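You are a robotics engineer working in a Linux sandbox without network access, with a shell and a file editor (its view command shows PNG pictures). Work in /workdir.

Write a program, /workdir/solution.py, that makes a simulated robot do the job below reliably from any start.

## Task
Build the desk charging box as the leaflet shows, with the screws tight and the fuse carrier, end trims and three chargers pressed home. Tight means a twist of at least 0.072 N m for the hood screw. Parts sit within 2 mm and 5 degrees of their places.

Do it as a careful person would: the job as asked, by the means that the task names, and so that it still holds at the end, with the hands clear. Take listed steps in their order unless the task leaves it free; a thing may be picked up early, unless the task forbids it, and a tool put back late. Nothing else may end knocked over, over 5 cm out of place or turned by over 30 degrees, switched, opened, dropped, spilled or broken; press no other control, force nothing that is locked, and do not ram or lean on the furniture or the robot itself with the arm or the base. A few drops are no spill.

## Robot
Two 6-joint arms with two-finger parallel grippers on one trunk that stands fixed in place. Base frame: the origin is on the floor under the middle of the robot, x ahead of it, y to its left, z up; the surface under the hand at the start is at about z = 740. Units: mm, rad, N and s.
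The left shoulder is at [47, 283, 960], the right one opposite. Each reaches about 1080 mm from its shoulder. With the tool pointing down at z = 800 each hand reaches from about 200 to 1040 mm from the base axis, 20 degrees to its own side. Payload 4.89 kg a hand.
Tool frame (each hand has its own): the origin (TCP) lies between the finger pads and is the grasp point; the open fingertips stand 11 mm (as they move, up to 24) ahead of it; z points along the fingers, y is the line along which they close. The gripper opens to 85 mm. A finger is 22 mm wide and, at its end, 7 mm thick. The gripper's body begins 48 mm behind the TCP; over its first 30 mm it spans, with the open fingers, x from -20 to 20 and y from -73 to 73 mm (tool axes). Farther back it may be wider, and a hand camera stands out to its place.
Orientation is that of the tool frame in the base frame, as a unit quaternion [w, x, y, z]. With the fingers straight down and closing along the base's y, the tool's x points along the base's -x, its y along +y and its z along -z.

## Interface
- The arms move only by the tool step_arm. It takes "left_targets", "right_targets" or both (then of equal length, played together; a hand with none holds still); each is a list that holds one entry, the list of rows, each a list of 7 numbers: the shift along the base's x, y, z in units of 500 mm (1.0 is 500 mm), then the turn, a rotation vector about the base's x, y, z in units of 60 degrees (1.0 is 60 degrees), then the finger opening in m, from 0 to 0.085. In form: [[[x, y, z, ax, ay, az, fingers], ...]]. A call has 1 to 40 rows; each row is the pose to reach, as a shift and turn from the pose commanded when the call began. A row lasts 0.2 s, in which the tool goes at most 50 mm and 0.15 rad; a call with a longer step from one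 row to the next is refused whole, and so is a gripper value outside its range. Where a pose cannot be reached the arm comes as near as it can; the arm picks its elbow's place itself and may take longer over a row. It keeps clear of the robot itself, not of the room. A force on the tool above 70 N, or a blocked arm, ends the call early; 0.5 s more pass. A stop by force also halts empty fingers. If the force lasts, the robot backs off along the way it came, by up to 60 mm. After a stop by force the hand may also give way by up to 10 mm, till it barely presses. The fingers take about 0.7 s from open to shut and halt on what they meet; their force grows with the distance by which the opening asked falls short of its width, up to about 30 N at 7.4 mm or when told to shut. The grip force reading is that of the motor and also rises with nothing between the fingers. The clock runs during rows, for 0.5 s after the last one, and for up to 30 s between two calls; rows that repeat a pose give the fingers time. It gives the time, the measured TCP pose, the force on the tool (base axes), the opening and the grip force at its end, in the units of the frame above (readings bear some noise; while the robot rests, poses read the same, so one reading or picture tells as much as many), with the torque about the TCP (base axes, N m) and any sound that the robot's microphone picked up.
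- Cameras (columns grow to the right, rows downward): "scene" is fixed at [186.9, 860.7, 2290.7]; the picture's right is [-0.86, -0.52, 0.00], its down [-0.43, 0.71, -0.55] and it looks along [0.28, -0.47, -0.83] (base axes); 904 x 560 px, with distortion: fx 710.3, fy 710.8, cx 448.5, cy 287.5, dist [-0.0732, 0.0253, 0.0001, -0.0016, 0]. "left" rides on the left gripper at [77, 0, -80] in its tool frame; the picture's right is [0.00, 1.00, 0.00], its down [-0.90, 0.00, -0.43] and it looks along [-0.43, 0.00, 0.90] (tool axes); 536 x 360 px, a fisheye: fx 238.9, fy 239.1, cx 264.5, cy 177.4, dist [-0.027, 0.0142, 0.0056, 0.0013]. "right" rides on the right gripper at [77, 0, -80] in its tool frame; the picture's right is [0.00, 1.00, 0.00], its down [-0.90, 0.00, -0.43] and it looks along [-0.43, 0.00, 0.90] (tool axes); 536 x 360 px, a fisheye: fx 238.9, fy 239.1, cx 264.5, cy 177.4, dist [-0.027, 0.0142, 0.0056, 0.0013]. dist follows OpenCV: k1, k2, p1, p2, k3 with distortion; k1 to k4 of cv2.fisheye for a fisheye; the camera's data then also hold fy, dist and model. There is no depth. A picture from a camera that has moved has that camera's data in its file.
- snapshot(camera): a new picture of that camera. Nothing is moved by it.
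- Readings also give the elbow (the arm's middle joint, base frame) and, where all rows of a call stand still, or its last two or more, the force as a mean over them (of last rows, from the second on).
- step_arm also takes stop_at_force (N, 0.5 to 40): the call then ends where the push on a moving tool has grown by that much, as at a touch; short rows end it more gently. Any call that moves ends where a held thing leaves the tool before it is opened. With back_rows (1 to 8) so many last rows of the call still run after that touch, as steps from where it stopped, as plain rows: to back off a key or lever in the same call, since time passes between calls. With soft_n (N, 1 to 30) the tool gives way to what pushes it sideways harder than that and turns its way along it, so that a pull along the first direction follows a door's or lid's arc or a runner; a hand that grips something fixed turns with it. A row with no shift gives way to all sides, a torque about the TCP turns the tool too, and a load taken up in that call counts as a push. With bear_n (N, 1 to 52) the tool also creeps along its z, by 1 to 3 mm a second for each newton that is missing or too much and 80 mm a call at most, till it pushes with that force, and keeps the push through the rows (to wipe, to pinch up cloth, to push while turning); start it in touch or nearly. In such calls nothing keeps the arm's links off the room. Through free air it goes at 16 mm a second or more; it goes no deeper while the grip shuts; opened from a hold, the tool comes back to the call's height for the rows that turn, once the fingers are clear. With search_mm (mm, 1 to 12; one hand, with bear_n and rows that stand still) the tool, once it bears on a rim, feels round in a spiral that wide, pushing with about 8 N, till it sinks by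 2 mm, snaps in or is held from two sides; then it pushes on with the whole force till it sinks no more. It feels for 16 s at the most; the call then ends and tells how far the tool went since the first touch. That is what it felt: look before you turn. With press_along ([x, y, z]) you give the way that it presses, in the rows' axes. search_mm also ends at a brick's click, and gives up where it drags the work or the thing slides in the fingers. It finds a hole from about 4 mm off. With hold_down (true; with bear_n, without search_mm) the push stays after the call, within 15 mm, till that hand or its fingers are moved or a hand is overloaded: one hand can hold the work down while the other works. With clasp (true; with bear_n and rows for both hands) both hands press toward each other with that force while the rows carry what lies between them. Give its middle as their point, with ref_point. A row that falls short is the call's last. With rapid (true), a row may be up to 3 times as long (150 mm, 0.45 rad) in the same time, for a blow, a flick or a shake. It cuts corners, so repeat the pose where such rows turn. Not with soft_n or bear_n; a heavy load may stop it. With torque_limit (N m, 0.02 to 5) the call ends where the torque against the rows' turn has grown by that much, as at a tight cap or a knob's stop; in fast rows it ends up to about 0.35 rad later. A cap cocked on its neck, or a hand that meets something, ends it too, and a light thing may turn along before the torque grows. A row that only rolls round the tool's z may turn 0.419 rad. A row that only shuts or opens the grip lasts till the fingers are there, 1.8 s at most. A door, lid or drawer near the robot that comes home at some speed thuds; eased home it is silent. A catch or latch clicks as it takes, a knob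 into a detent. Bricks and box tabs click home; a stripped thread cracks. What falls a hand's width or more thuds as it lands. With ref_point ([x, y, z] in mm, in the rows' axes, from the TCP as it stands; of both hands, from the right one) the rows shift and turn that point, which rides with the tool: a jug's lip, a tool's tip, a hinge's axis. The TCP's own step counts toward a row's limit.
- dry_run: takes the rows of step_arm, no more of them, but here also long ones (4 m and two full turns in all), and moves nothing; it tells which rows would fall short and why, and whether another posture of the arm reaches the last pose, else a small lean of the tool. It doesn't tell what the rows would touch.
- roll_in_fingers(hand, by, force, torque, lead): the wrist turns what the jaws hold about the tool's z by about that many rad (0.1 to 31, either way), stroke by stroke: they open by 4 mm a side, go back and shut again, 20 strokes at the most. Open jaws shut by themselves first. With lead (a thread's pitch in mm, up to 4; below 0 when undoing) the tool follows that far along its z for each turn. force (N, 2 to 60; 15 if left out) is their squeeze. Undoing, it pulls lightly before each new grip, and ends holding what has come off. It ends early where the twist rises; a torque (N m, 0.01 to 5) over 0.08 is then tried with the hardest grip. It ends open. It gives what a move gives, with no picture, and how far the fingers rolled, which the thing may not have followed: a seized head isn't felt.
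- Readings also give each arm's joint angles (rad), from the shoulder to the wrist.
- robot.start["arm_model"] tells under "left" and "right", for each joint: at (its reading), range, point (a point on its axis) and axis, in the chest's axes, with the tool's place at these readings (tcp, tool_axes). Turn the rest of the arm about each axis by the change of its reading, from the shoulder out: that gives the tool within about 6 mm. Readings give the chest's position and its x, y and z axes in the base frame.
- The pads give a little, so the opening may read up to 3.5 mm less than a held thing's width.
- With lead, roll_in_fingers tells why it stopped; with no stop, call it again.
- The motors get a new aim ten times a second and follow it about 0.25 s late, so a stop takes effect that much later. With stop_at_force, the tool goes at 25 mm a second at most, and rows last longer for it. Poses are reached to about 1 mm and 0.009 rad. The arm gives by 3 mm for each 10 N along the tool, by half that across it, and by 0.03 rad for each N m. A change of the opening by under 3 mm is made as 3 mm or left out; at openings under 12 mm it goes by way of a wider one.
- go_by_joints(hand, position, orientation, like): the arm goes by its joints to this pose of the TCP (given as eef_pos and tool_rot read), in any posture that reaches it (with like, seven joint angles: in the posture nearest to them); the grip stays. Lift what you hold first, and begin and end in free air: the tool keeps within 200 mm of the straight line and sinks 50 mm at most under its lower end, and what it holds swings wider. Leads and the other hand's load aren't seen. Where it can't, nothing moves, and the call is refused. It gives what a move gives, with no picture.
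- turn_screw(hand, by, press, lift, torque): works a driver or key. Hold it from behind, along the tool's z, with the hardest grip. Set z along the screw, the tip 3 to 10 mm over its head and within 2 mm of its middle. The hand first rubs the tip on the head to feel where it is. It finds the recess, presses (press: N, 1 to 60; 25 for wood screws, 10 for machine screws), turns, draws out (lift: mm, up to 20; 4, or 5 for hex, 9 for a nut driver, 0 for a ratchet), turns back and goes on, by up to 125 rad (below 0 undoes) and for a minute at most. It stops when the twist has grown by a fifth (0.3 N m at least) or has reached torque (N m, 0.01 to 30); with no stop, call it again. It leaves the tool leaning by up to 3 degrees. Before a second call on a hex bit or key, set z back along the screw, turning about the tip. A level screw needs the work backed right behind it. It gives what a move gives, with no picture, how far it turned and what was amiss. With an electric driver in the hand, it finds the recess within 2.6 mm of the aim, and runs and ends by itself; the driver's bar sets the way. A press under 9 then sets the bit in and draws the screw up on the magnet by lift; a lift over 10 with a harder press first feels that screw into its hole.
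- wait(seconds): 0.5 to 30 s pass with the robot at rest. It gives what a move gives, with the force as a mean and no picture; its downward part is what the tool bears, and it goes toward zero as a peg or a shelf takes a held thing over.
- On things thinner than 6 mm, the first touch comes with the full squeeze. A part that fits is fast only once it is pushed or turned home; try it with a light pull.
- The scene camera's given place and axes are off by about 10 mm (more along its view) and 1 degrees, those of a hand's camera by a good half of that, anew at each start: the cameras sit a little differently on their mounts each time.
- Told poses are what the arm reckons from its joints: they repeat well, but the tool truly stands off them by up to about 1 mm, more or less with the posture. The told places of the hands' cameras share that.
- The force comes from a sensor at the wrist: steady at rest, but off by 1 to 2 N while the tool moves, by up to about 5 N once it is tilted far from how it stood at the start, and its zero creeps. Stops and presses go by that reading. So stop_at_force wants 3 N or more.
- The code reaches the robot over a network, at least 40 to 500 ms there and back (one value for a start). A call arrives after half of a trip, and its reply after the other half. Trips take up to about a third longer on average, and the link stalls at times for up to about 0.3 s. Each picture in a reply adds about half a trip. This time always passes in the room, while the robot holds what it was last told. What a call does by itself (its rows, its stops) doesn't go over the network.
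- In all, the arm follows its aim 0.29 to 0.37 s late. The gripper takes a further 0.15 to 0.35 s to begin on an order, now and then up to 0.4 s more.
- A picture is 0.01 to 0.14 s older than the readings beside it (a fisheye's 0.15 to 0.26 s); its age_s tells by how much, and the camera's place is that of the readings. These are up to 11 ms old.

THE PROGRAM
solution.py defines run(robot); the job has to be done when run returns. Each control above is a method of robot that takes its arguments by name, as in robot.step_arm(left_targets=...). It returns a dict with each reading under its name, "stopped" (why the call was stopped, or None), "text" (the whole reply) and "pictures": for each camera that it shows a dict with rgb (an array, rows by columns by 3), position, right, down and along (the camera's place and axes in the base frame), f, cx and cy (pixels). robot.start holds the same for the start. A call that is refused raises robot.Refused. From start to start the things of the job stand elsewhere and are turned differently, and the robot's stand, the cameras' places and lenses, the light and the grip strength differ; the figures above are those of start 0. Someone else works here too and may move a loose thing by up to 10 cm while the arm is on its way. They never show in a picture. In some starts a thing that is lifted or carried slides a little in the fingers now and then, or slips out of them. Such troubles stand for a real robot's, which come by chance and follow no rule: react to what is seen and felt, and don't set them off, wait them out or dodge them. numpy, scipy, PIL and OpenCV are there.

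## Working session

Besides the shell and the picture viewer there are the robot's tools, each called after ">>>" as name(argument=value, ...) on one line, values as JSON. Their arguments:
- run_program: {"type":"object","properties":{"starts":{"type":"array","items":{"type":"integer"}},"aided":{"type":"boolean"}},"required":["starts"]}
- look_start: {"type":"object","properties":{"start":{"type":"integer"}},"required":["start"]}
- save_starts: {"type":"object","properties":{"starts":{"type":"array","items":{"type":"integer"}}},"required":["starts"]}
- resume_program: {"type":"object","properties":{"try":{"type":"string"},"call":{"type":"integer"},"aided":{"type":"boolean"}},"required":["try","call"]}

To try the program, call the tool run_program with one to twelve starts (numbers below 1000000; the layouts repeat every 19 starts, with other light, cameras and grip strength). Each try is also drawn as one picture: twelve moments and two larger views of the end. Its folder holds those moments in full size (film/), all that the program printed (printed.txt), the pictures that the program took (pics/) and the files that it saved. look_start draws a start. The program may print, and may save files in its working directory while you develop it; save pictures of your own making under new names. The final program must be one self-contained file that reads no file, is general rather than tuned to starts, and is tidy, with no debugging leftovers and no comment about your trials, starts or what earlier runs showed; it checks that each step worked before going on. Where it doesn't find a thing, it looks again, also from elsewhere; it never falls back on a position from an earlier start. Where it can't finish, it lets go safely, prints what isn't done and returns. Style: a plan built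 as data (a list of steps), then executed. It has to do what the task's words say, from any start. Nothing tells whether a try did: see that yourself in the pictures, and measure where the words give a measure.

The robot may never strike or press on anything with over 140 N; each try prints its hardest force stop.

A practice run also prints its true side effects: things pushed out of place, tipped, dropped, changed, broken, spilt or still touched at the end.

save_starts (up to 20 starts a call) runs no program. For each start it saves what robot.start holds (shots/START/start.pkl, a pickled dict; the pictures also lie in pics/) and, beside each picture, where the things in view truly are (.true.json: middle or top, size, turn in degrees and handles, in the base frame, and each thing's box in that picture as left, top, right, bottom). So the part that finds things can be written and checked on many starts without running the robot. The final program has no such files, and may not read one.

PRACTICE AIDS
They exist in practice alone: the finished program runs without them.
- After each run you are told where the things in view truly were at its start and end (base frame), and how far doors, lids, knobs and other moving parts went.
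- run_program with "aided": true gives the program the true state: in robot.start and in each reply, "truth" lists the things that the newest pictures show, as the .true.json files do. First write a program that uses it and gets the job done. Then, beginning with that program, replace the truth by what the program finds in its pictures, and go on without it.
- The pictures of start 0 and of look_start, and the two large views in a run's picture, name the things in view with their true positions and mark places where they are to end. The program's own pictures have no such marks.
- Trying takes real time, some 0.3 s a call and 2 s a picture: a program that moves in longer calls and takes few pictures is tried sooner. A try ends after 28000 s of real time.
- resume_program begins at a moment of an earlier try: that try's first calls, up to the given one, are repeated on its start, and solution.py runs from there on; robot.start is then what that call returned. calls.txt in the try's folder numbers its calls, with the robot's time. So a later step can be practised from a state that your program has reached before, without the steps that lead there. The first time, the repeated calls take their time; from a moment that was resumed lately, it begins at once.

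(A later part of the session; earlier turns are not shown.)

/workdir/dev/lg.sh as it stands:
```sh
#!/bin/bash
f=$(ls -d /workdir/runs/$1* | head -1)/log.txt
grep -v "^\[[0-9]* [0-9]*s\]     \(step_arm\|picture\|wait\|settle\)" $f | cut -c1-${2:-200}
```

```bash
cd /workdir; dev/lg.sh 027 150 | tail -190
```

```text
[472 88s]   hole [-0.5 -1.2 -0. ]
[474 92s]   probe [-0.2 -0.4  0.1]
[476 94s]   in hand 0.94 [-0.01 -0.03  0.  ] [ 0. -0. -0.]
[476 94s]   hole [ 0.4 -0.   0. ]
[479 99s]   touch [-0.4  0.6 -7. ]
[482 101s] DONE [([674.0, -175.0, 788.0], 0), ([699.0, 162.0, 788.0], 0)]
[482 101s] snap 482 {}
[488 111s] examine screw 0.97 [ 659.5 -459.4  742. ] y177.2 t78.0
[488 111s] take screw right 8.8 [-21.7   0.   18.6] y-0.0 t102.0 7.0
[490 114s]   confirm 0.94 [-0.09  0.43  0.29] [ 0.6 -0.  -0.1]
[495 119s]   in hand 0.86 [-0.28  0.07 -0.21] [-0.  0. -0.]
[495 119s] set aside screw [ 539.8 -300.   743.6] y180.0 t78.0
[504 131s] examine screw 0.97 [ 540.1 -300.4  742. ] y-179.2 t78.0
[504 131s] take screw right 4.1 [-24.7   0.    0. ] y-0.0 t102.0 7.0
[507 135s]   confirm 0.95 [ 0.05 -0.07 -0.  ] [-0.3 -0.1  0.1]
[513 141s]   in hand 0.95 [-0.05  0.1  -0.02] [-0. -0. -0.]
[513 141s] hand over to 8.8 [ 0.   3.5 36.3] y90.0 t180.0 at [605.5  -2.3 994.6] y140.8 t48.0
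[515 145s]   in hand 0.94 [-0.05 -0.01 -0.19] [ 0.  0. -0.]
[521 155s]   taker sees 0.96 [-0.21 -0.82 -0.22] [-0.8 -0.3 -0.2]
[527 162s]   in hand 0.93 [-0.03 -0.52 -0.05] [-0. -0.  0.]
[530 168s]   in hand 0.72 [-0.11  1.    0.11] [ 0.  0. -0.]
[530 168s]   box 0.77 [ 0.38  0.71 -0.02] [-0.  0. -0.]
[530 168s]   hole [-0.1 -0.8 -0. ]
[532 172s]   probe [ 0.2  0.2 -0.7]
[534 174s]   in hand 0.78 [0.06 0.98 0.03] [0. 0. 0.]
[534 174s]   hole [ 0.2 -0.   0. ]
[538 182s]   touch [-0.1  0.4 -7. ]
[541 184s] DONE [([699.0, 162.0, 788.0], 0), ([669.0, 164.0, 788.0], 0)]
[541 184s] snap 541 {}
[548 201s] examine driver 0.86 [ 934.2 -310.5  740.6] y0.3 t0.7
[548 201s] take driver right 42.0 [ -2.6   0.  207.9] y180.0 t160.0 7.0
[551 207s]   confirm 0.80 [-0.23  0.21 -0.3 ] [0.  0.2 0.2]
[556 213s]   in hand 0.68 [0.04 0.54 0.07] [ 0.2  0.  -0.1]
[556 213s] snap 556 {}
[558 216s]   in hand 0.74 [ 0.14 -0.06  0.08] [ 0.  -0.  -0.1]
[558 217s]   box 0.81 [ 1.38 -1.9  -0.02] [ 0.  -0.   0.3]
[558 217s]   head 0.81 [-0.08 -0.19 -0.  ] [0. 0. 0.]
[560 219s]   in hand 0.73 [-0.5   0.13 -0.15] [0.  0.2 0.1]
[562 223s]   touch [ 0.3 -0.2  8. ]
[563 227s]   drive [-0.2  0.3  3.8] [-1.4  0.2  8.7] 0.0
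[564 231s]   drive [0.1 0.1 0.6] [-0.9  0.4  9.5] 0.39
[565 235s]   drive [0.  0.5 0.5] [-0.5  0.  11.6] 0.29000000000000004
[566 236s]   eased [-0.4  0.2 11.5] 0.24000000000000002
[567 238s]   untwist [-0.1  0.5  9.6] 0.1
[568 240s]   untwist [-0.3  0.2  9.5] 0.04000000000000001
[569 241s]   untwist [-0.2  0.3  9.2] 0.020000000000000004
[570 245s]   out [ 0.8  0.7 -2.6] 0.03
[572 247s] TIGHT [([675.0, -176.0, 783.0], 0), ([645.0, -173.0, 788.0], 0), ([699.0, 162.0, 788.0], 0), ([669.0, 164.0, 788.0], 0)]
[574 249s]   in hand 0.73 [-2.38 -0.    0.14] [0.  0.6 0. ]
[574 250s]   box 0.80 [-0.73  0.55 -0.01] [ 0.  -0.  -0.3]
[574 250s]   head 0.85 [ 0.2  -0.34  0.  ] [ 0.  0. -0.]
[576 252s]   in hand 0.73 [-0.02 -0.21 -0.03] [-0.1 -0.  -0.2]
[579 257s]   touch [-0.  -0.   6.4]
[580 261s]   drive [-0.8 -0.2  4. ] [-0.3  0.3  8.4] 0.049999999999999996
[581 265s]   drive [-0.4 -0.1  0.7] [-0.6 -0.2  9. ] 0.32
[582 268s]   drive [-0.3 -0.2  0.6] [ 0.1  0.  11. ] 0.33999999999999997
[583 270s]   eased [ 0.1 -0.1  9.2] 0.27999999999999997
[584 271s]   untwist [ 0.5 -0.6  8.9] 0.09000000000000001
[585 273s]   untwist [0.  0.4 9.2] 0.04
[586 274s]   untwist [0.5 0.7 9.1] 0.019999999999999997
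[587 277s]   out [ 1.1  0.5 -3.2] 0.04
[589 279s] TIGHT [([645.0, -173.0, 783.0], 0), ([699.0, 162.0, 788.0], 0), ([669.0, 164.0, 788.0], 0)]
[591 282s]   in hand 0.79 [-0.36  0.19  0.09] [0.1 0.1 0.3]
[591 282s]   box 0.80 [ 1.01  0.96 -0.  ] [ 0. -0. -0.]
[591 282s]   head 0.85 [-0.26 -0.47 -0.  ] [ 0.  0. -0.]
[593 284s]   in hand 0.78 [ 0.06  0.11 -0.02] [ 0.  -0.   0.2]
[597 291s]   touch [-0.  -0.5  5.6]
[598 294s]   drive [-0.5  0.7  2.8] [-1.4  0.5  8.9] 0.02
[599 298s]   drive [0.1 0.6 0.6] [-1.   0.5 10.6] 0.57
[600 299s]   eased [-1.   0.6 10.5] 0.37
[601 301s]   untwist [-0.4  0.2 10.5] 0.11
[602 302s]   untwist [-0.7  0.5 10.7] 0.03
[603 305s]   out [0.7 1.2 2.2] 0.05
[605 307s] TIGHT [([699.0, 162.0, 783.0], 0), ([669.0, 164.0, 788.0], 0)]
[607 309s]   in hand 0.79 [-0.26 -0.12  0.03] [-0.   0.1 -0.1]
[607 309s]   box 0.77 [-1.03 -0.25 -0.01] [ 0.   0.  -0.1]
[607 309s]   head 0.83 [-0.29 -0.37 -0.  ] [ 0.  0. -0.]
[609 312s]   in hand 0.77 [ 0.13 -0.02  0.02] [ 0.  -0.1 -0.2]
[612 316s]   touch [ 0.2 -0.2  7.8]
[613 320s]   drive [ 0.1 -0.1  4. ] [-0.6 -0.4  9. ] 0.05
[614 324s]   drive [0.5 0.  0.3] [ 0.2 -0.6  9.3] 0.52
[615 327s]   drive [ 0.3 -0.1  0.3] [ 0.   0.1 11.1] 0.32
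[616 329s]   eased [-0.3 -0.1  8.9] 0.27
[617 330s]   untwist [ 0.  -1.   9.1] 0.13999999999999999
[618 332s]   untwist [ 0.5 -0.8  9. ] 0.05
[619 334s]   untwist [ 0.  -0.1  9.4] 0.05
[620 335s]   untwist [ 0.6 -0.3  9.7] 0.03
[621 338s]   out [ 0.4 -0.3 -0.2] 0.03
[623 340s] TIGHT [([699.0, 162.0, 783.0], 0), ([669.0, 164.0, 783.0], 0)]
[623 340s] snap 623 {}
[625 344s]   in hand 0.66 [-1.8  -0.24  0.14] [-0.1  0.5 -0.1]
[625 345s]   stand 0.83 [-0.61  0.82 -0.01] [-0.  -0.   0.3]
[625 345s]   hole [-0.8  0.2 -0. ]
[630 352s]   touch [0.2 0.6 0.2] [ 0.  -0.5 -1.4]
[633 355s] []
[633 355s] snap 633 {}
[638 362s] examine trim 0.76 [ 746.6 -302.1  751.8] y179.8 t3.2
[638 362s] take trim right 22.0 [ 0.   0.  27.3] y-90.0 t180.0 7.0
[641 366s]   confirm 0.82 [-0.07 -0.03 -0.1 ] [-0.1  0.   0. ]
[647 372s]   in hand 0.80 [ 0.05  1.22 -1.37] [ 0.8 -0.   0.1]
[649 376s]   in hand 0.73 [ 0.1   0.43 -0.96] [0.4 0.  0.2]
[649 377s]   box 0.77 [-0.35  0.03 -0.04] [-0.   0.   0.1]
[649 377s]   mate [ 0.77 -0.03 -0.01] [ 0.  0. -0.]
[653 382s]   in hand 0.74 [ 0.07  0.38 -0.47] [ 0.3 -0.   0.1]
[653 382s]   box 0.73 [ 0.13  0.08 -0.02] [-0.  0.  0.]
[653 382s]   mate [ 0.63 -0.06 -0.01] [ 0.   0.  -0.1]
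[657 387s]   touch [0.7 0.1 3.9]
[658 391s]   bear 8 [0.7 0.1 3.9] [-1.9 -1.5  7.6]
[659 394s]   bear 16 [0.6 0.1 3.8] [-1.3 -1.3 14.8]
[660 398s]   bear 24 [ 1.6 -0.5 -3.6] [-3.4 -4.9 24.6]
[661 402s]   bear 32 [ 1.7 -0.4 -3.8] [-3.9 -5.6 31.8]
[667 411s]   press touch [-0.1  0.8  0.2]
[668 415s]   pressed [-0.   0.7  0. ] [-9.7  3.2 39.1]
[670 417s] [([684.0, 162.0, 793.0], 0), ([746.0, -397.0, 758.0], 0)]
[670 417s] snap 670 {}
[676 426s] examine trim 0.72 [ 746.2 -397.4  752. ] y-0.3 t3.8
[676 426s] take trim right 22.0 [ 0.   0.  27.3] y90.0 t180.0 7.0
[679 432s]   confirm 0.84 [ 0.12  0.43 -0.15] [0.1 0.  0.1]
[684 436s]   in hand 0.80 [-0.02 -1.19 -1.28] [-0.3  0.1  0.1]
[686 441s]   in hand 0.76 [-0.03 -0.24 -0.37] [-0.6  0.   0.1]
[686 441s]   box 0.77 [-0.42 -0.13  0.03] [ 0.   0.  -0.1]
[686 441s]   mate [ 0.92 -0.13  0.02] [0.  0.  0.1]
[690 447s]   in hand 0.80 [-0.04 -0.14 -0.21] [-0.2  0.   0. ]
[690 447s]   box 0.76 [ 0.16 -0.12  0.04] [ 0. -0. -0.]
[690 447s]   mate [ 0.84 -0.17  0.02] [0.  0.  0.1]
[692 451s]   touch [-0.2  0.1  5. ]
[693 455s]   bear 8 [0.  0.2 5. ] [-2.4 -1.8  7.3]
[694 458s]   bear 16 [0.1 0.2 4.9] [-4.8 -2.3 16.1]
[695 462s]   bear 24 [ 1.1 -0.2 -2.1] [ 3.4 -0.4  6.8]
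[696 467s]   bear 32 [ 1.3 -0.1 -5.3] [-2.8 -1.7 30.1]
[700 474s]   press touch [-0.1 -0.4  0.2]
[701 479s]   pressed [ 0.1 -0.3 -0. ] [-9.5 -3.3 38.5]
[703 481s] [([684.0, 162.0, 793.0], 0), ([660.0, -175.0, 793.0], 0)]
[703 481s] snap 703 {}
[708 489s] examine charger 0.91 [ 826.1 -294.5  753.9] y-90.3 t0.4
[708 490s] take charger right 44.0 [ 0.   0.  46.1] y-0.0 t180.0 7.0
[711 495s]   confirm 0.79 [0.07 0.03 0.14] [-0. -0. -0.]
[716 499s]   in hand 0.72 [ 0.12 -0.05  0.1 ] [-0.1 -0.  -0.1]
[718 503s]   in hand 0.71 [-0.1   0.    0.03] [-0.   0.1 -0.1]
[718 503s]   box 0.71 [-0.26 -0.04 -0.02] [0.  0.  0.1]
[718 503s]   mate [ 0.09 -0.17 -0.  ] [0.  0.  0.1]
[722 510s]   in hand 0.75 [0.09 0.02 0.07] [ 0. -0.  0.]
[722 511s]   box 0.71 [0.38 0.19 0.01] [0. 0. 0.]
[722 511s]   mate [ 0.01 -0.06 -0.  ] [0.  0.  0.1]
[726 519s]   touch [-0.2 -0.1 13.4]
[727 522s]   bear 8 [-0.1  0.3  7.6] [-2.6 -1.5  6.4]
[728 525s]   bear 16 [-0.1  0.5  4.6] [-4.6 -2.3 15.2]
[729 529s]   bear 24 [0.4 0.3 0.4] [-6.4 -4.7 23.3]
[730 533s]   bear 32 [ 0.4  1.  -5.5] [-7.  -1.8 29.9]
[735 542s]   press touch [ 0.2 -0.1 -0. ]
[736 547s]   pressed [ 0.5 -0.9 -0.3] [-9.   4.4 38. ]
[738 549s] [([675.0, 21.0, 793.0], 0), ([826.0, -363.0, 778.0], 0), ([825.0, -431.0, 778.0], 0)]
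[738 549s] snap 738 {}
[744 561s] examine charger 0.84 [ 825.7 -361.9  754.2] y-90.7 t1.2
[744 561s] take charger right 44.0 [ 0.   0.  46.1] y-0.0 t180.0 7.0
[747 566s]   confirm 0.81 [-0.2  -0.19 -0.07] [-0.  -0.   0.2]
[752 571s]   in hand 0.73 [ 1.26 -0.02  0.17] [-0.1 -1.1 -0. ]
[754 574s]   in hand 0.66 [-0.08  0.03  0.08] [0.  0.1 0. ]
[754 575s]   box 0.68 [-0.09  0.3   0.  ] [ 0.  0. -0.]
[754 575s]   mate [ 0.16 -0.01 -0.  ] [0.  0.  0.1]
[757 581s]   in hand 0.74 [ 0.33  0.03 -0.29] [ 0.1 -0.7  0. ]
[757 581s]   box 0.65 [ 0.09 -0.15 -0.01] [ 0. -0.  0.]
[757 581s]   mate [ 0.21  0.1  -0.  ] [-0.   0.  -0.1]
[761 589s]   touch [-0.8 -0.4 11.7]
[762 593s]   bear 8 [-0.5 -0.4  7.1] [-2.4 -1.6  8.4]
[763 596s]   bear 16 [-0.3  0.   1. ] [-3.6 -2.  11.3]
[764 600s]   bear 24 [ 0.   0.4 -0.1] [-4.1 -1.8 23.6]
[765 604s]   bear 32 [ 0.1  0.6 -6.5] [-6.3 -0.7 29.9]
[770 613s]   press touch [-0.3 -0.1 -0.1]
[771 618s]   pressed [-0.1 -0.6 -0.4] [-7.3  3.4 39.1]
[773 620s] [([675.0, 21.0, 793.0], 0), ([671.0, -31.0, 793.0], 0), ([825.0, -431.0, 778.0], 0)]
[773 620s] snap 773 {}
[780 631s] examine charger 0.86 [ 825.1 -429.9  754.3] y-90.5 t1.0
[780 631s] take charger right 44.0 [ 0.   0.  46.1] y-0.0 t180.0 7.0
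[782 634s]   confirm 0.78 [-0.36 -0.11 -0.03] [-0.  -0.  -0.3]
[787 638s]   in hand 0.68 [ 1.31  0.01 -0.03] [-0.1 -0.7  0. ]
[788 639s] Traceback (most recent call last):
  File "solution.py", line 2080, in run
    c.fit(t, shift(x, 0, 29), m, 20, True); c.press(t, 38); c.picture(c.right); log(tr(robot, 'charger')); snap(c)
    ~~~~~^^^^^^^^^^^^^^^^^^^^^^^^^^^^^^^^^
  File "solution.py", line 1829, in fit
    self.go(arm, moved(hold.target @ arm.grip, (depth + 22) * Z))
    ~~~~~~~^^^^^^^^^^^^^^^^^^^^^^^^^^^^^^^^^^^^^^^^^^^^^^^^^^^^^^
  File "solution.py", line 1374, in go
    stopped = arm.send([*arm.line(arm.tool, rows[0])[:-1], *rows])
  File "solution.py", line 1100, in send
    raise self.lose()
<run_path>.Trouble: the charger left the fingers

[788 639s] snap 788 {}
```

```bash
cd /workdir; ls; wc -l src/*.py dev/*.py dev/*.sh; cat dev/build.sh
```

```text
dev
pics
runs
shots
solution.py
src
start0
   179 src/a_geometry.py
   125 src/b_shape.py
    91 src/c_parts.py
   119 src/d_camera.py
   369 src/e_fit.py
   105 src/f_screws.py
   148 src/g_arm.py
   109 src/h_grasps.py
   192 src/i_cell.py
    80 src/j_eyes.py
   265 src/k_hands.py
    69 src/m_fitter.py
   151 src/n_screwer.py
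    44 dev/ba.py
    35 dev/camlib.py
    35 dev/col.py
    81 dev/e1.py
    70 dev/e1base.py
    14 dev/e2.py
    30 dev/e3.py
    98 dev/gripfit.py
    16 dev/gripscan.py
    52 dev/hooks.py
    73 dev/lib.py
    26 dev/m1.py
    41 dev/m2.py
    33 dev/m3.py
    22 dev/m4.py
    26 dev/ortho.py
    28 dev/parfit.py
    17 dev/sheet.py
     9 dev/t1.py
     5 dev/t2.py
     9 dev/t3.py
    16 dev/t_search.py
    23 dev/x1.py
    52 dev/x2.py
    11 dev/x3.py
    49 dev/xbase.py
     7 dev/build.sh
     3 dev/lg.sh
  2927 total
#!/bin/bash
# build.sh [extra dev files... | state.pkl]  -> solution.py
cd /workdir; cat src/*.py > solution.py
for f in "$@"; do
  if [[ $f == *.pkl ]]; then echo "_STATE = '$(base64 -w0 $f)'" >> solution.py; else cat $f >> solution.py; fi
done
python3 -c "import ast;ast.parse(open('/workdir/solution.py').read())" && wc -l solution.py
```

```bash
cd /workdir; cat src/a_geometry.py src/b_shape.py src/c_parts.py
```

```text
"""Builds the desk charging box with two arms and their hand cameras.

Lengths are in mm, forces in N, and poses are 4 x 4 matrices in the base frame unless a name says otherwise.
"""
import functools
import itertools
from dataclasses import dataclass, field

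import cv2
import numpy as np
from scipy import ndimage
from scipy.spatial.transform import Rotation

TABLE = 740.0
BOARD = 752.0
X, Y, Z = np.eye(3)


class Trouble(Exception):
    """A step did not work out."""


class NoWay(Trouble):
    """An arm has no clear way to its goal."""


# ---------------------------------------------------------------- geometry

def unit(v):
    v = np.asarray(v, float)
    return v / (np.linalg.norm(v, axis=-1, keepdims=True) + 1e-12)


def pose(rotation=None, position=(0, 0, 0)):
    result = np.eye(4)
    if rotation is not None:
        result[:3, :3] = rotation
    result[:3, 3] = position
    return result


def shift(x=0.0, y=0.0, z=0.0):
    return pose(None, (x, y, z))


def turn(axis, degrees):
    return pose(Rotation.from_rotvec(unit(axis) * np.radians(degrees)).as_matrix())


def inverse(frame):
    return pose(frame[:3, :3].T, -frame[:3, :3].T @ frame[:3, 3])


def carry(frame, points):
    return np.asarray(points, float) @ frame[:3, :3].T + frame[:3, 3]


def moved(frame, offset):
    return pose(frame[:3, :3], frame[:3, 3] + offset)


def twist(six):
    return pose(Rotation.from_rotvec(six[3:6]).as_matrix(), six[:3])


def rotation_vector(frame):
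    return Rotation.from_matrix(frame[:3, :3]).as_rotvec()


def gap(a, b):
    """Distance in mm and angle in degrees between two poses."""
    relative = inverse(a) @ b
    return np.linalg.norm(relative[:3, 3]), np.degrees(np.linalg.norm(rotation_vector(relative)))


def between(a, b, share):
    swing = Rotation.from_rotvec(share * rotation_vector(b @ inverse(a))).as_matrix()
    return pose(swing @ a[:3, :3], a[:3, 3] + share * (b[:3, 3] - a[:3, 3]))


def about(pivot, motion):
    """A motion given in the pivot's frame, as a motion in the base frame."""
    return pivot @ motion @ inverse(pivot)


def heading(frame):
    return np.degrees(np.arctan2(frame[1, 0], frame[0, 0]))


def tilt(frame):
    return np.degrees(np.arccos(np.clip(frame[2, 2], -1, 1)))


def flat(x, y, z, degrees):
    return shift(x, y, z) @ turn(Z, degrees)


def grid(*axes):
    return np.stack(np.meshgrid(*axes, indexing="ij"), -1)


DOWN = turn(Y, 180)


class Boxes:
    """A set of oriented boxes, used for lines of sight and for clearance."""

    def __init__(self, centres=(), axes=(), halves=()):
        self.centres = np.reshape(centres, (-1, 3)).astype(float)
        self.axes = np.reshape(axes, (-1, 3, 3)).astype(float)
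        self.halves = np.reshape(halves, (-1, 3)).astype(float)

    @classmethod
    def spanning(cls, spans):
        spans = np.array([span[:6] for span in spans], float).reshape(-1, 3, 2)
        return cls(spans.mean(2), np.tile(np.eye(3), (len(spans), 1, 1)), abs(spans[..., 1] - spans[..., 0]) / 2)

    @classmethod
    def union(cls, sets):
        sets = [cls(), *sets]
        return cls(*(np.concatenate([getattr(s, name) for s in sets]) for name in ("centres", "axes", "halves")))

    def __len__(self):
        return len(self.centres)

    def at(self, frame):
        return Boxes(carry(frame, self.centres), frame[:3, :3] @ self.axes, self.halves)

    def grown(self, margin):
        return Boxes(self.centres, self.axes, self.halves + margin)

    def only(self, chosen):
        return Boxes(self.centres[chosen], self.axes[chosen], self.halves[chosen])

    def corners(self):
        signs = np.array(list(itertools.product((-1, 1), repeat=3)))
        return self.centres[:, None] + np.einsum("bij,bkj->bki", self.axes, signs * self.halves[:, None])

    def distances(self, points):
        """Signed distance of each point from each box."""
        local = abs(np.einsum("pbi,bij->pbj", np.reshape(points, (-1, 1, 3)) - self.centres, self.axes)) - self.halves
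        return np.linalg.norm(np.maximum(local, 0), axis=2) + np.minimum(local.max(2), 0)

    def hide(self, eye, points):
        """Tells for each point whether a box lies between it and the eye."""
        hidden = np.zeros(len(points), bool)
        if not len(self) or not len(points):
            return hidden
        rays = (points - eye).astype(np.float32)
        directions = unit(rays)
        toward = self.centres - eye
        reach, radius = np.linalg.norm(toward, axis=1), np.linalg.norm(self.halves, axis=1)
        grazing = np.where(reach > radius, np.sqrt(np.maximum(reach ** 2 - radius ** 2, 0)), -np.inf)
        ray, box = np.nonzero(directions @ toward.T >= grazing)
        start = -np.einsum("bi,bij->bj", toward, self.axes)[box]
        step = np.einsum("ni,nij->nj", rays[ray], self.axes[box])
        step = 1 / np.where(abs(step) < 1e-9, 1e-9, step)
        middle, width = -start * step, self.halves[box] * abs(step)
        enter, leave = (middle - width).max(1), (middle + width).min(1)
        hidden[ray[(enter < leave) & (enter < 1) & (leave > 0)]] = True
        return hidden

    def clearance(self, other, enough=30.0):
        """A lower bound on the distance to the other boxes (negative where they overlap), from separating axes."""
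        if not len(self) or not len(other):
            return enough
        near = other.distances(self.centres) - np.linalg.norm(self.halves, axis=1)[:, None] < enough
        i, j = np.nonzero(near)
        if not len(i):
            return enough
        a, b = self.axes[i].transpose(0, 2, 1), other.axes[j].transpose(0, 2, 1)
        crossed = np.cross(a[:, :, None], b[:, None]).reshape(-1, 9, 3)
        length = np.linalg.norm(crossed, axis=2, keepdims=True)
        crossed = np.where(length > 0.05, crossed / np.maximum(length, 0.05), a[:, :1])
        normals = np.concatenate([a, b, crossed], 1)
        apart = abs(normals @ (other.centres[j] - self.centres[i])[..., None])
        apart -= abs(normals @ self.axes[i]) @ self.halves[i][..., None]
        apart -= abs(normals @ other.axes[j]) @ other.halves[j][..., None]
        return min(enough, apart[..., 0].max(1).min())


class Shape:
    """A part's look: coloured boxes, patches painted on them and round holes in faces that look up.

    A box is (x0, x1, y0, y1, z0, z1, colour), followed by the radius of its edges if these are rounded.
    """

    def __init__(self, solids, paints=(), rings=(), twins=(), spacing=1.5, bulk=None):
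        self.recipe = solids, paints, rings
        self.boxes = Boxes.spanning(solids)
        corners = self.boxes.corners().reshape(-1, 3)
        self.low, self.high = corners.min(0), corners.max(0)
        self.middle, self.radius = (self.low + self.high) / 2, np.linalg.norm(self.high - self.low) / 2
        self.bulk = self.boxes if bulk is None else Boxes.spanning(bulk)
        self.twins = [np.eye(4), *twins]
        self.spacing = spacing
        self.colours = sorted({item[6] for item in (*solids, *paints)})
        self.items = [(np.sort(np.reshape(item[:6], (3, 2))), 1 + self.colours.index(item[6]), index >= len(solids))
                      for index, item in enumerate((*solids, *paints))]
        self._trace_edges(rings)
        self._round_edges([solid for solid in solids if len(solid) > 7])
        self._cover_faces(rings)

    @classmethod
    def joined(cls, members):
        """One shape from several, each given with its offset."""
        solids, paints, rings = [], [], []
        for shape, offset in members:
            for pile, items in zip((solids, paints), shape.recipe):
                pile += [(*(np.array(item[:6]) + np.repeat(offset, 2)), *item[6:]) for item in items]
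            rings += [(*np.add(ring[:3], offset), ring[3]) for ring in shape.recipe[2]]
        return cls(solids, paints, rings, spacing=2.5)

    def _label(self, points):
        labels = np.zeros(points.shape[:-1], int)
        for span, colour, is_paint in self.items:
            inside = ((points > span[:, 0]) & (points < span[:, 1])).all(-1)
            labels[inside & (labels > 0) if is_paint else inside] = colour
        return labels

    @staticmethod
    def _steps(span, spacing):
        count = max(1, round((span[1] - span[0]) / spacing))
        return span[0] + (np.arange(count) + 0.5) * (span[1] - span[0]) / count

    def _trace_edges(self, rings):
        points, alongs, outs, marks = [], [], [], []
        for axis in range(3):
            u, v = np.eye(3)[(axis + 1) % 3], np.eye(3)[(axis + 2) % 3]
            around = np.array([u + v, v - u, -u - v, u - v])
            found = np.concatenate([
                grid(*[self._steps(span[k], self.spacing) if k == axis else span[k] for k in range(3)]).reshape(-1, 3)
                for span, _, _ in self.items])
            cell = np.where(np.arange(3) == axis, self.spacing, 0.01)
            found = found[np.unique(np.round(found / cell), axis=0, return_index=True)[1]]
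            labels = self._label(found[:, None] + 0.05 * around)
            filled = (labels > 0).sum(1)
            mixed = labels.max(1) != np.where(labels > 0, labels, 99).min(1)
            real = (filled % 2 == 1) | ((filled == 2) & mixed)
            points.append(found[real])
            alongs.append(np.tile(np.eye(3)[axis], (real.sum(), 1)))
            outs.append(unit((labels[real] == 0) @ around))
            marks.append(np.where(mixed, 2.0, np.where(filled == 3, 0.4, 1.0))[real])
        for x, y, z, radius in rings:
            angle = np.linspace(0, 2 * np.pi, 14, endpoint=False)
            spoke = np.stack([np.cos(angle), np.sin(angle), 0 * angle], 1)
            points.append((x, y, z) + radius * spoke)
            alongs.append(np.cross(Z, spoke))
            outs.append(np.tile(Z, (len(angle), 1)))
            marks.append(np.ones(len(angle)))
        self.points, self.alongs, self.outs, self.marks = map(np.concatenate, (points, alongs, outs, marks))

    def _round_edges(self, solids):
        self.radii = np.zeros(len(self.points))
        for solid in solids:
            box, radius = Boxes.spanning([solid]), solid[7]
            depth = box.halves[0] - abs(self.points - box.centres[0])
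            on_edge = ((abs(depth) < 0.01).sum(1) == 2) & (depth > -0.01).all(1)
            self.radii[on_edge] = radius
            self.marks[on_edge & (depth.max(1) < radius)] = 0

    def _cover_faces(self, rings):
        points, normals = [], []
        for (span, _, _), axis, side in itertools.product(self.items, range(3), range(2)):
            found = grid(*[span[k, side:side + 1] if k == axis else self._steps(span[k], 2.5 * self.spacing)
                           for k in range(3)]).reshape(-1, 3)
            points.append(found)
            normals.append(np.tile(np.eye(3)[axis] * (2 * side - 1), (len(found), 1)))
        points, normals = np.concatenate(points), np.concatenate(normals)
        labels = self._label(points - 0.05 * normals)
        bare = (labels > 0) & (self._label(points + 0.05 * normals) == 0)
        for x, y, z, radius in rings:
            bare &= np.linalg.norm(points - (x, y, z), axis=1) > radius + 1
        self.skin, self.normals, self.tints = points[bare], normals[bare], labels[bare] - 1

    def apart(self, a, b):
        """How far two poses of this shape are apart, as far as can be told."""
        return min((gap(a @ twin, b) for twin in self.twins), key=lambda pair: pair[0] + pair[1])


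def finger_reach(opening):
    """How far the fingertips stand ahead of the TCP."""
    return np.sqrt(57.5 ** 2 - (opening / 2 - 5.7) ** 2) - 33.0


def finger_boxes(opening):
    inner, tip = opening / 2, finger_reach(opening)
    spans = []
    for side in (-1, 1):
        spans += [(-11, 11, side * inner, side * (inner + 7.5), tip - 37.5, tip),
                  (-7.5, 7.5, side * (inner + 7.5), side * (inner + 13.6), tip - 42, tip - 8),
                  (-19.5, 19.5, side * inner, side * (inner + 15), tip - 62, tip - 39),
                  (-13.5, 13.5, side * (inner + 15), side * (inner + 32), tip - 62, tip - 44)]
    return Boxes.spanning(spans)


def gripper_boxes(opening):
    width = max(opening / 2 + 32, 56)
    return Boxes.union([finger_boxes(opening),
                        Boxes.spanning([(-20, 20, -width, width, -90, -48), (-38, 38, -45, 45, -160, -74)])])


def hand_boxes(opening):
    return Boxes.union([gripper_boxes(opening), Boxes.spanning([(38, 96, -20, 20, -116, -72)])])


# ---------------------------------------------------------------- the parts

HALF_TURN = turn(Z, 180)
BAYS = (-70, -18, 34, 86, 138)
POSTS = (-160, 178)
FUSE_BAY = -118.5
FLOOR = 8.0
LANES = {"green": 0.0, "brown": -12.5, "blue": 12.5}
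SIDES = (-1, 1)


def patch(x0, x1, y0, y1, z, colour):
    return x0, x1, y0, y1, z - 0.3, z, colour


def foot_shape():
    solids = [(-196, 196, -34, 34, 0, 8, "black", 2), (-195.5, -174.5, -17, 17, 8, 32.5, "black")]
    solids += [(-143, 166, side * 23.7, side * 25, 8, 14.7, "black") for side in SIDES]
    solids += [(x - 1.75, x + 1.75, -23.7, 23.7, 8, 14.7, "black") for x in (-141, -96, 164)]
    solids += [(x + 24.25, x + 27.75, side * near, side * far, 8, 14.7, "black")
               for x in BAYS[:4] for side in SIDES for near, far in ((3.5, 9), (16, 23.7))]
    solids += [(x - 7.8, x + 7.8, -22.8, 22.8, 8, 44, "black") for x in POSTS]
    return Shape(solids, [patch(14, 54, y - 2.2, y + 2.2, 8, colour) for colour, y in LANES.items()],
                 [(x, 15 * side, 44, 2.7) for x in POSTS for side in SIDES], spacing=2.5,
                 bulk=[*solids[:7], *[(x + 24.25, x + 27.75, -23.7, 23.7, 8, 14.7) for x in BAYS[:4]], *solids[-2:]])


def hood_shape():
    ribs = [-182, -135.5, -119.5, *[x - 9 + 21 * side for x in BAYS for side in SIDES], 182]
    solids = [(x0, x1, -21, 21, 36, 39, "grey") for x0, x1 in zip(ribs[::2], ribs[1::2])]
    for side in SIDES:
        solids += [(-182, 182, side * 26.5, side * 29, 0, 39, "grey"), (-182, 182, side * 21, side * 26.5, 36, 39, "grey"),
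                   (side * 179.5, side * 182, -26.5, 26.5, 0, 36, "grey"),
                   (-135.5, -119.5, side * 14.8, side * 21, 36, 39, "grey"),
                   (side * 166, side * 172, -3, 3, 39, 46, "grey", 2.9)]
    return Shape(solids, rings=[(169 * a, 15 * b, 39, 2.8) for a in SIDES for b in SIDES], spacing=2.5,
                 bulk=[(-182, 182, -29, 29, 0, 39), *[solid for solid in solids if len(solid) > 7]])


def module_shape(colour, extras=(), holes=(), twins=()):
    solids = [(-22.4, 22.4, -22.4, 22.4, 20, 36, colour), (-19.7, 19.7, -19.7, 19.7, 36, 41, colour), *extras]
    solids += [(-22.4, 22.4, side * 19.1, side * 22.4, 0, 20, colour) for side in SIDES]
    return Shape(solids, [patch(*hole, 41, "hole") for hole in holes], twins=twins)


def bar_shape(colour, height):
    return Shape([(-126.5, 126.5, -2.5, 2.5, 0, height, colour)], twins=[HALF_TURN], spacing=3)


def board_shape(half_x, half_y, fixtures=(), twins=()):
    return Shape([(-half_x, half_x, -half_y, half_y, 0, 12, "wood"), *fixtures], twins=twins, spacing=4)


PINS = ((-2.4, 2.4, 7, 15.8), (7.45, 14.75, -12.2, -7.4), (-14.75, -7.45, -12.2, -7.4))
SHAPES = {
    "foot": foot_shape(),
    "hood": hood_shape(),
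    "green bar": bar_shape("green", 10),
    "brown bar": bar_shape("brown", 18),
    "blue bar": bar_shape("blue", 18),
    "fuse block": Shape([(-19, 19, -22.5, 22.5, 0, 26, "orange")], [patch(-6.5, 6.5, -13.5, 13.5, 26, "hole")],
                        [(13 * side, y, 26, 2.6) for side in SIDES for y in (-13, 0, 13)], [HALF_TURN]),
    "fuse carrier": Shape([(-6, 6, -13, 13, 0, 29, "red", 2.5)],
                          [(6 * a, 5.7 * a, 5 * b, 11 * b, 1.5, 9, "steel") for a in SIDES for b in SIDES],
                          twins=[HALF_TURN], spacing=1),
    "switch": module_shape("black", [(-8, 8, -13, 13, 41, 45, "red")], twins=[HALF_TURN]),
    "socket": module_shape("white", holes=PINS),
    "usb": module_shape("blue", holes=[(2.8 * side, 15.1 * side, -2.6, 2.6) for side in SIDES], twins=[HALF_TURN]),
    "trim": Shape([(-11, 11, -28, 28, 0, 12, "black")], twins=[HALF_TURN]),
    "charger": Shape([(-21.5, 21.5, -22, 22, 20, 48, "white", 4),
                      *[(x0 + 0.4, x1 - 0.4, y0 + 0.4, y1 - 0.4, 0 if y0 > 0 else 3, 20, "brass") for x0, x1, y0, y1 in PINS]],
                     [patch(-6.4, 6.4, -14, -8.8, 48, "blue")]),
    "screw": Shape([(-2.1, 2.1, -2.1, 2.1, 0, 12, "brass", 2.05), (-4.3, 4.3, -4.3, 4.3, 12, 16, "brass", 4.25)],
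                   rings=[(0, 0, 14, 4.3)], spacing=1),
    "driver": Shape([(-20.9, 20.9, -20.9, 20.9, 117.2, 225.7, "blue", 6.2), (-14, 14, -14, 14, 100, 117.2, "black", 13.9),
                     (-31, -14, -4, 4, 104, 112, "red"), (14, 21, -4, 4, 104, 112, "green"),
                     (-3, 3, -3, 3, 14, 92, "steel", 2.95)],
                    [*[(-13, 13, 20.9 * side, 20.6 * side, 131, 195.2, "black") for side in SIDES],
                     patch(-5.1, 5.1, -1.2, 1.2, 225.7, "white"), patch(-1.2, 1.2, -5.1, 5.1, 225.7, "white")], spacing=2,
                    bulk=[(-21, 21, -21, 21, 117, 226), (-31, 21, -14, 14, 92, 117), (-3, 3, -3, 3, 5, 92)]),
    "stand": Shape([(-35, 35, -52.5, 52.5, 0, 70, "wood")], rings=[(0, 0, 70, 4)], twins=[HALF_TURN], spacing=2),
    "module board": board_shape(134.5, 99.5, twins=[HALF_TURN]),
    "bar board": board_shape(99, 194.5, [(x + 3.5 * side, x + 7.5 * side, y - 5, y + 5, 12, 28, "wood")
                                       for x in (-82, -46, -10) for y in (-90, 90) for side in SIDES]),
    "tray": board_shape(99.2, 104.5, [(-86, -62, -33, 92, 12, 20, "wood"),
                                  *[(46, 81, y + 17 * side, y + 21 * side, 12, 34, "wood") for y in (-68, 0, 68) for side in SIDES]]),
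}
BOARDS = ("bar board", "module board", "tray")
PARTS = [kind for kind in SHAPES if kind not in ("foot", "driver", "stand", *BOARDS)]
```

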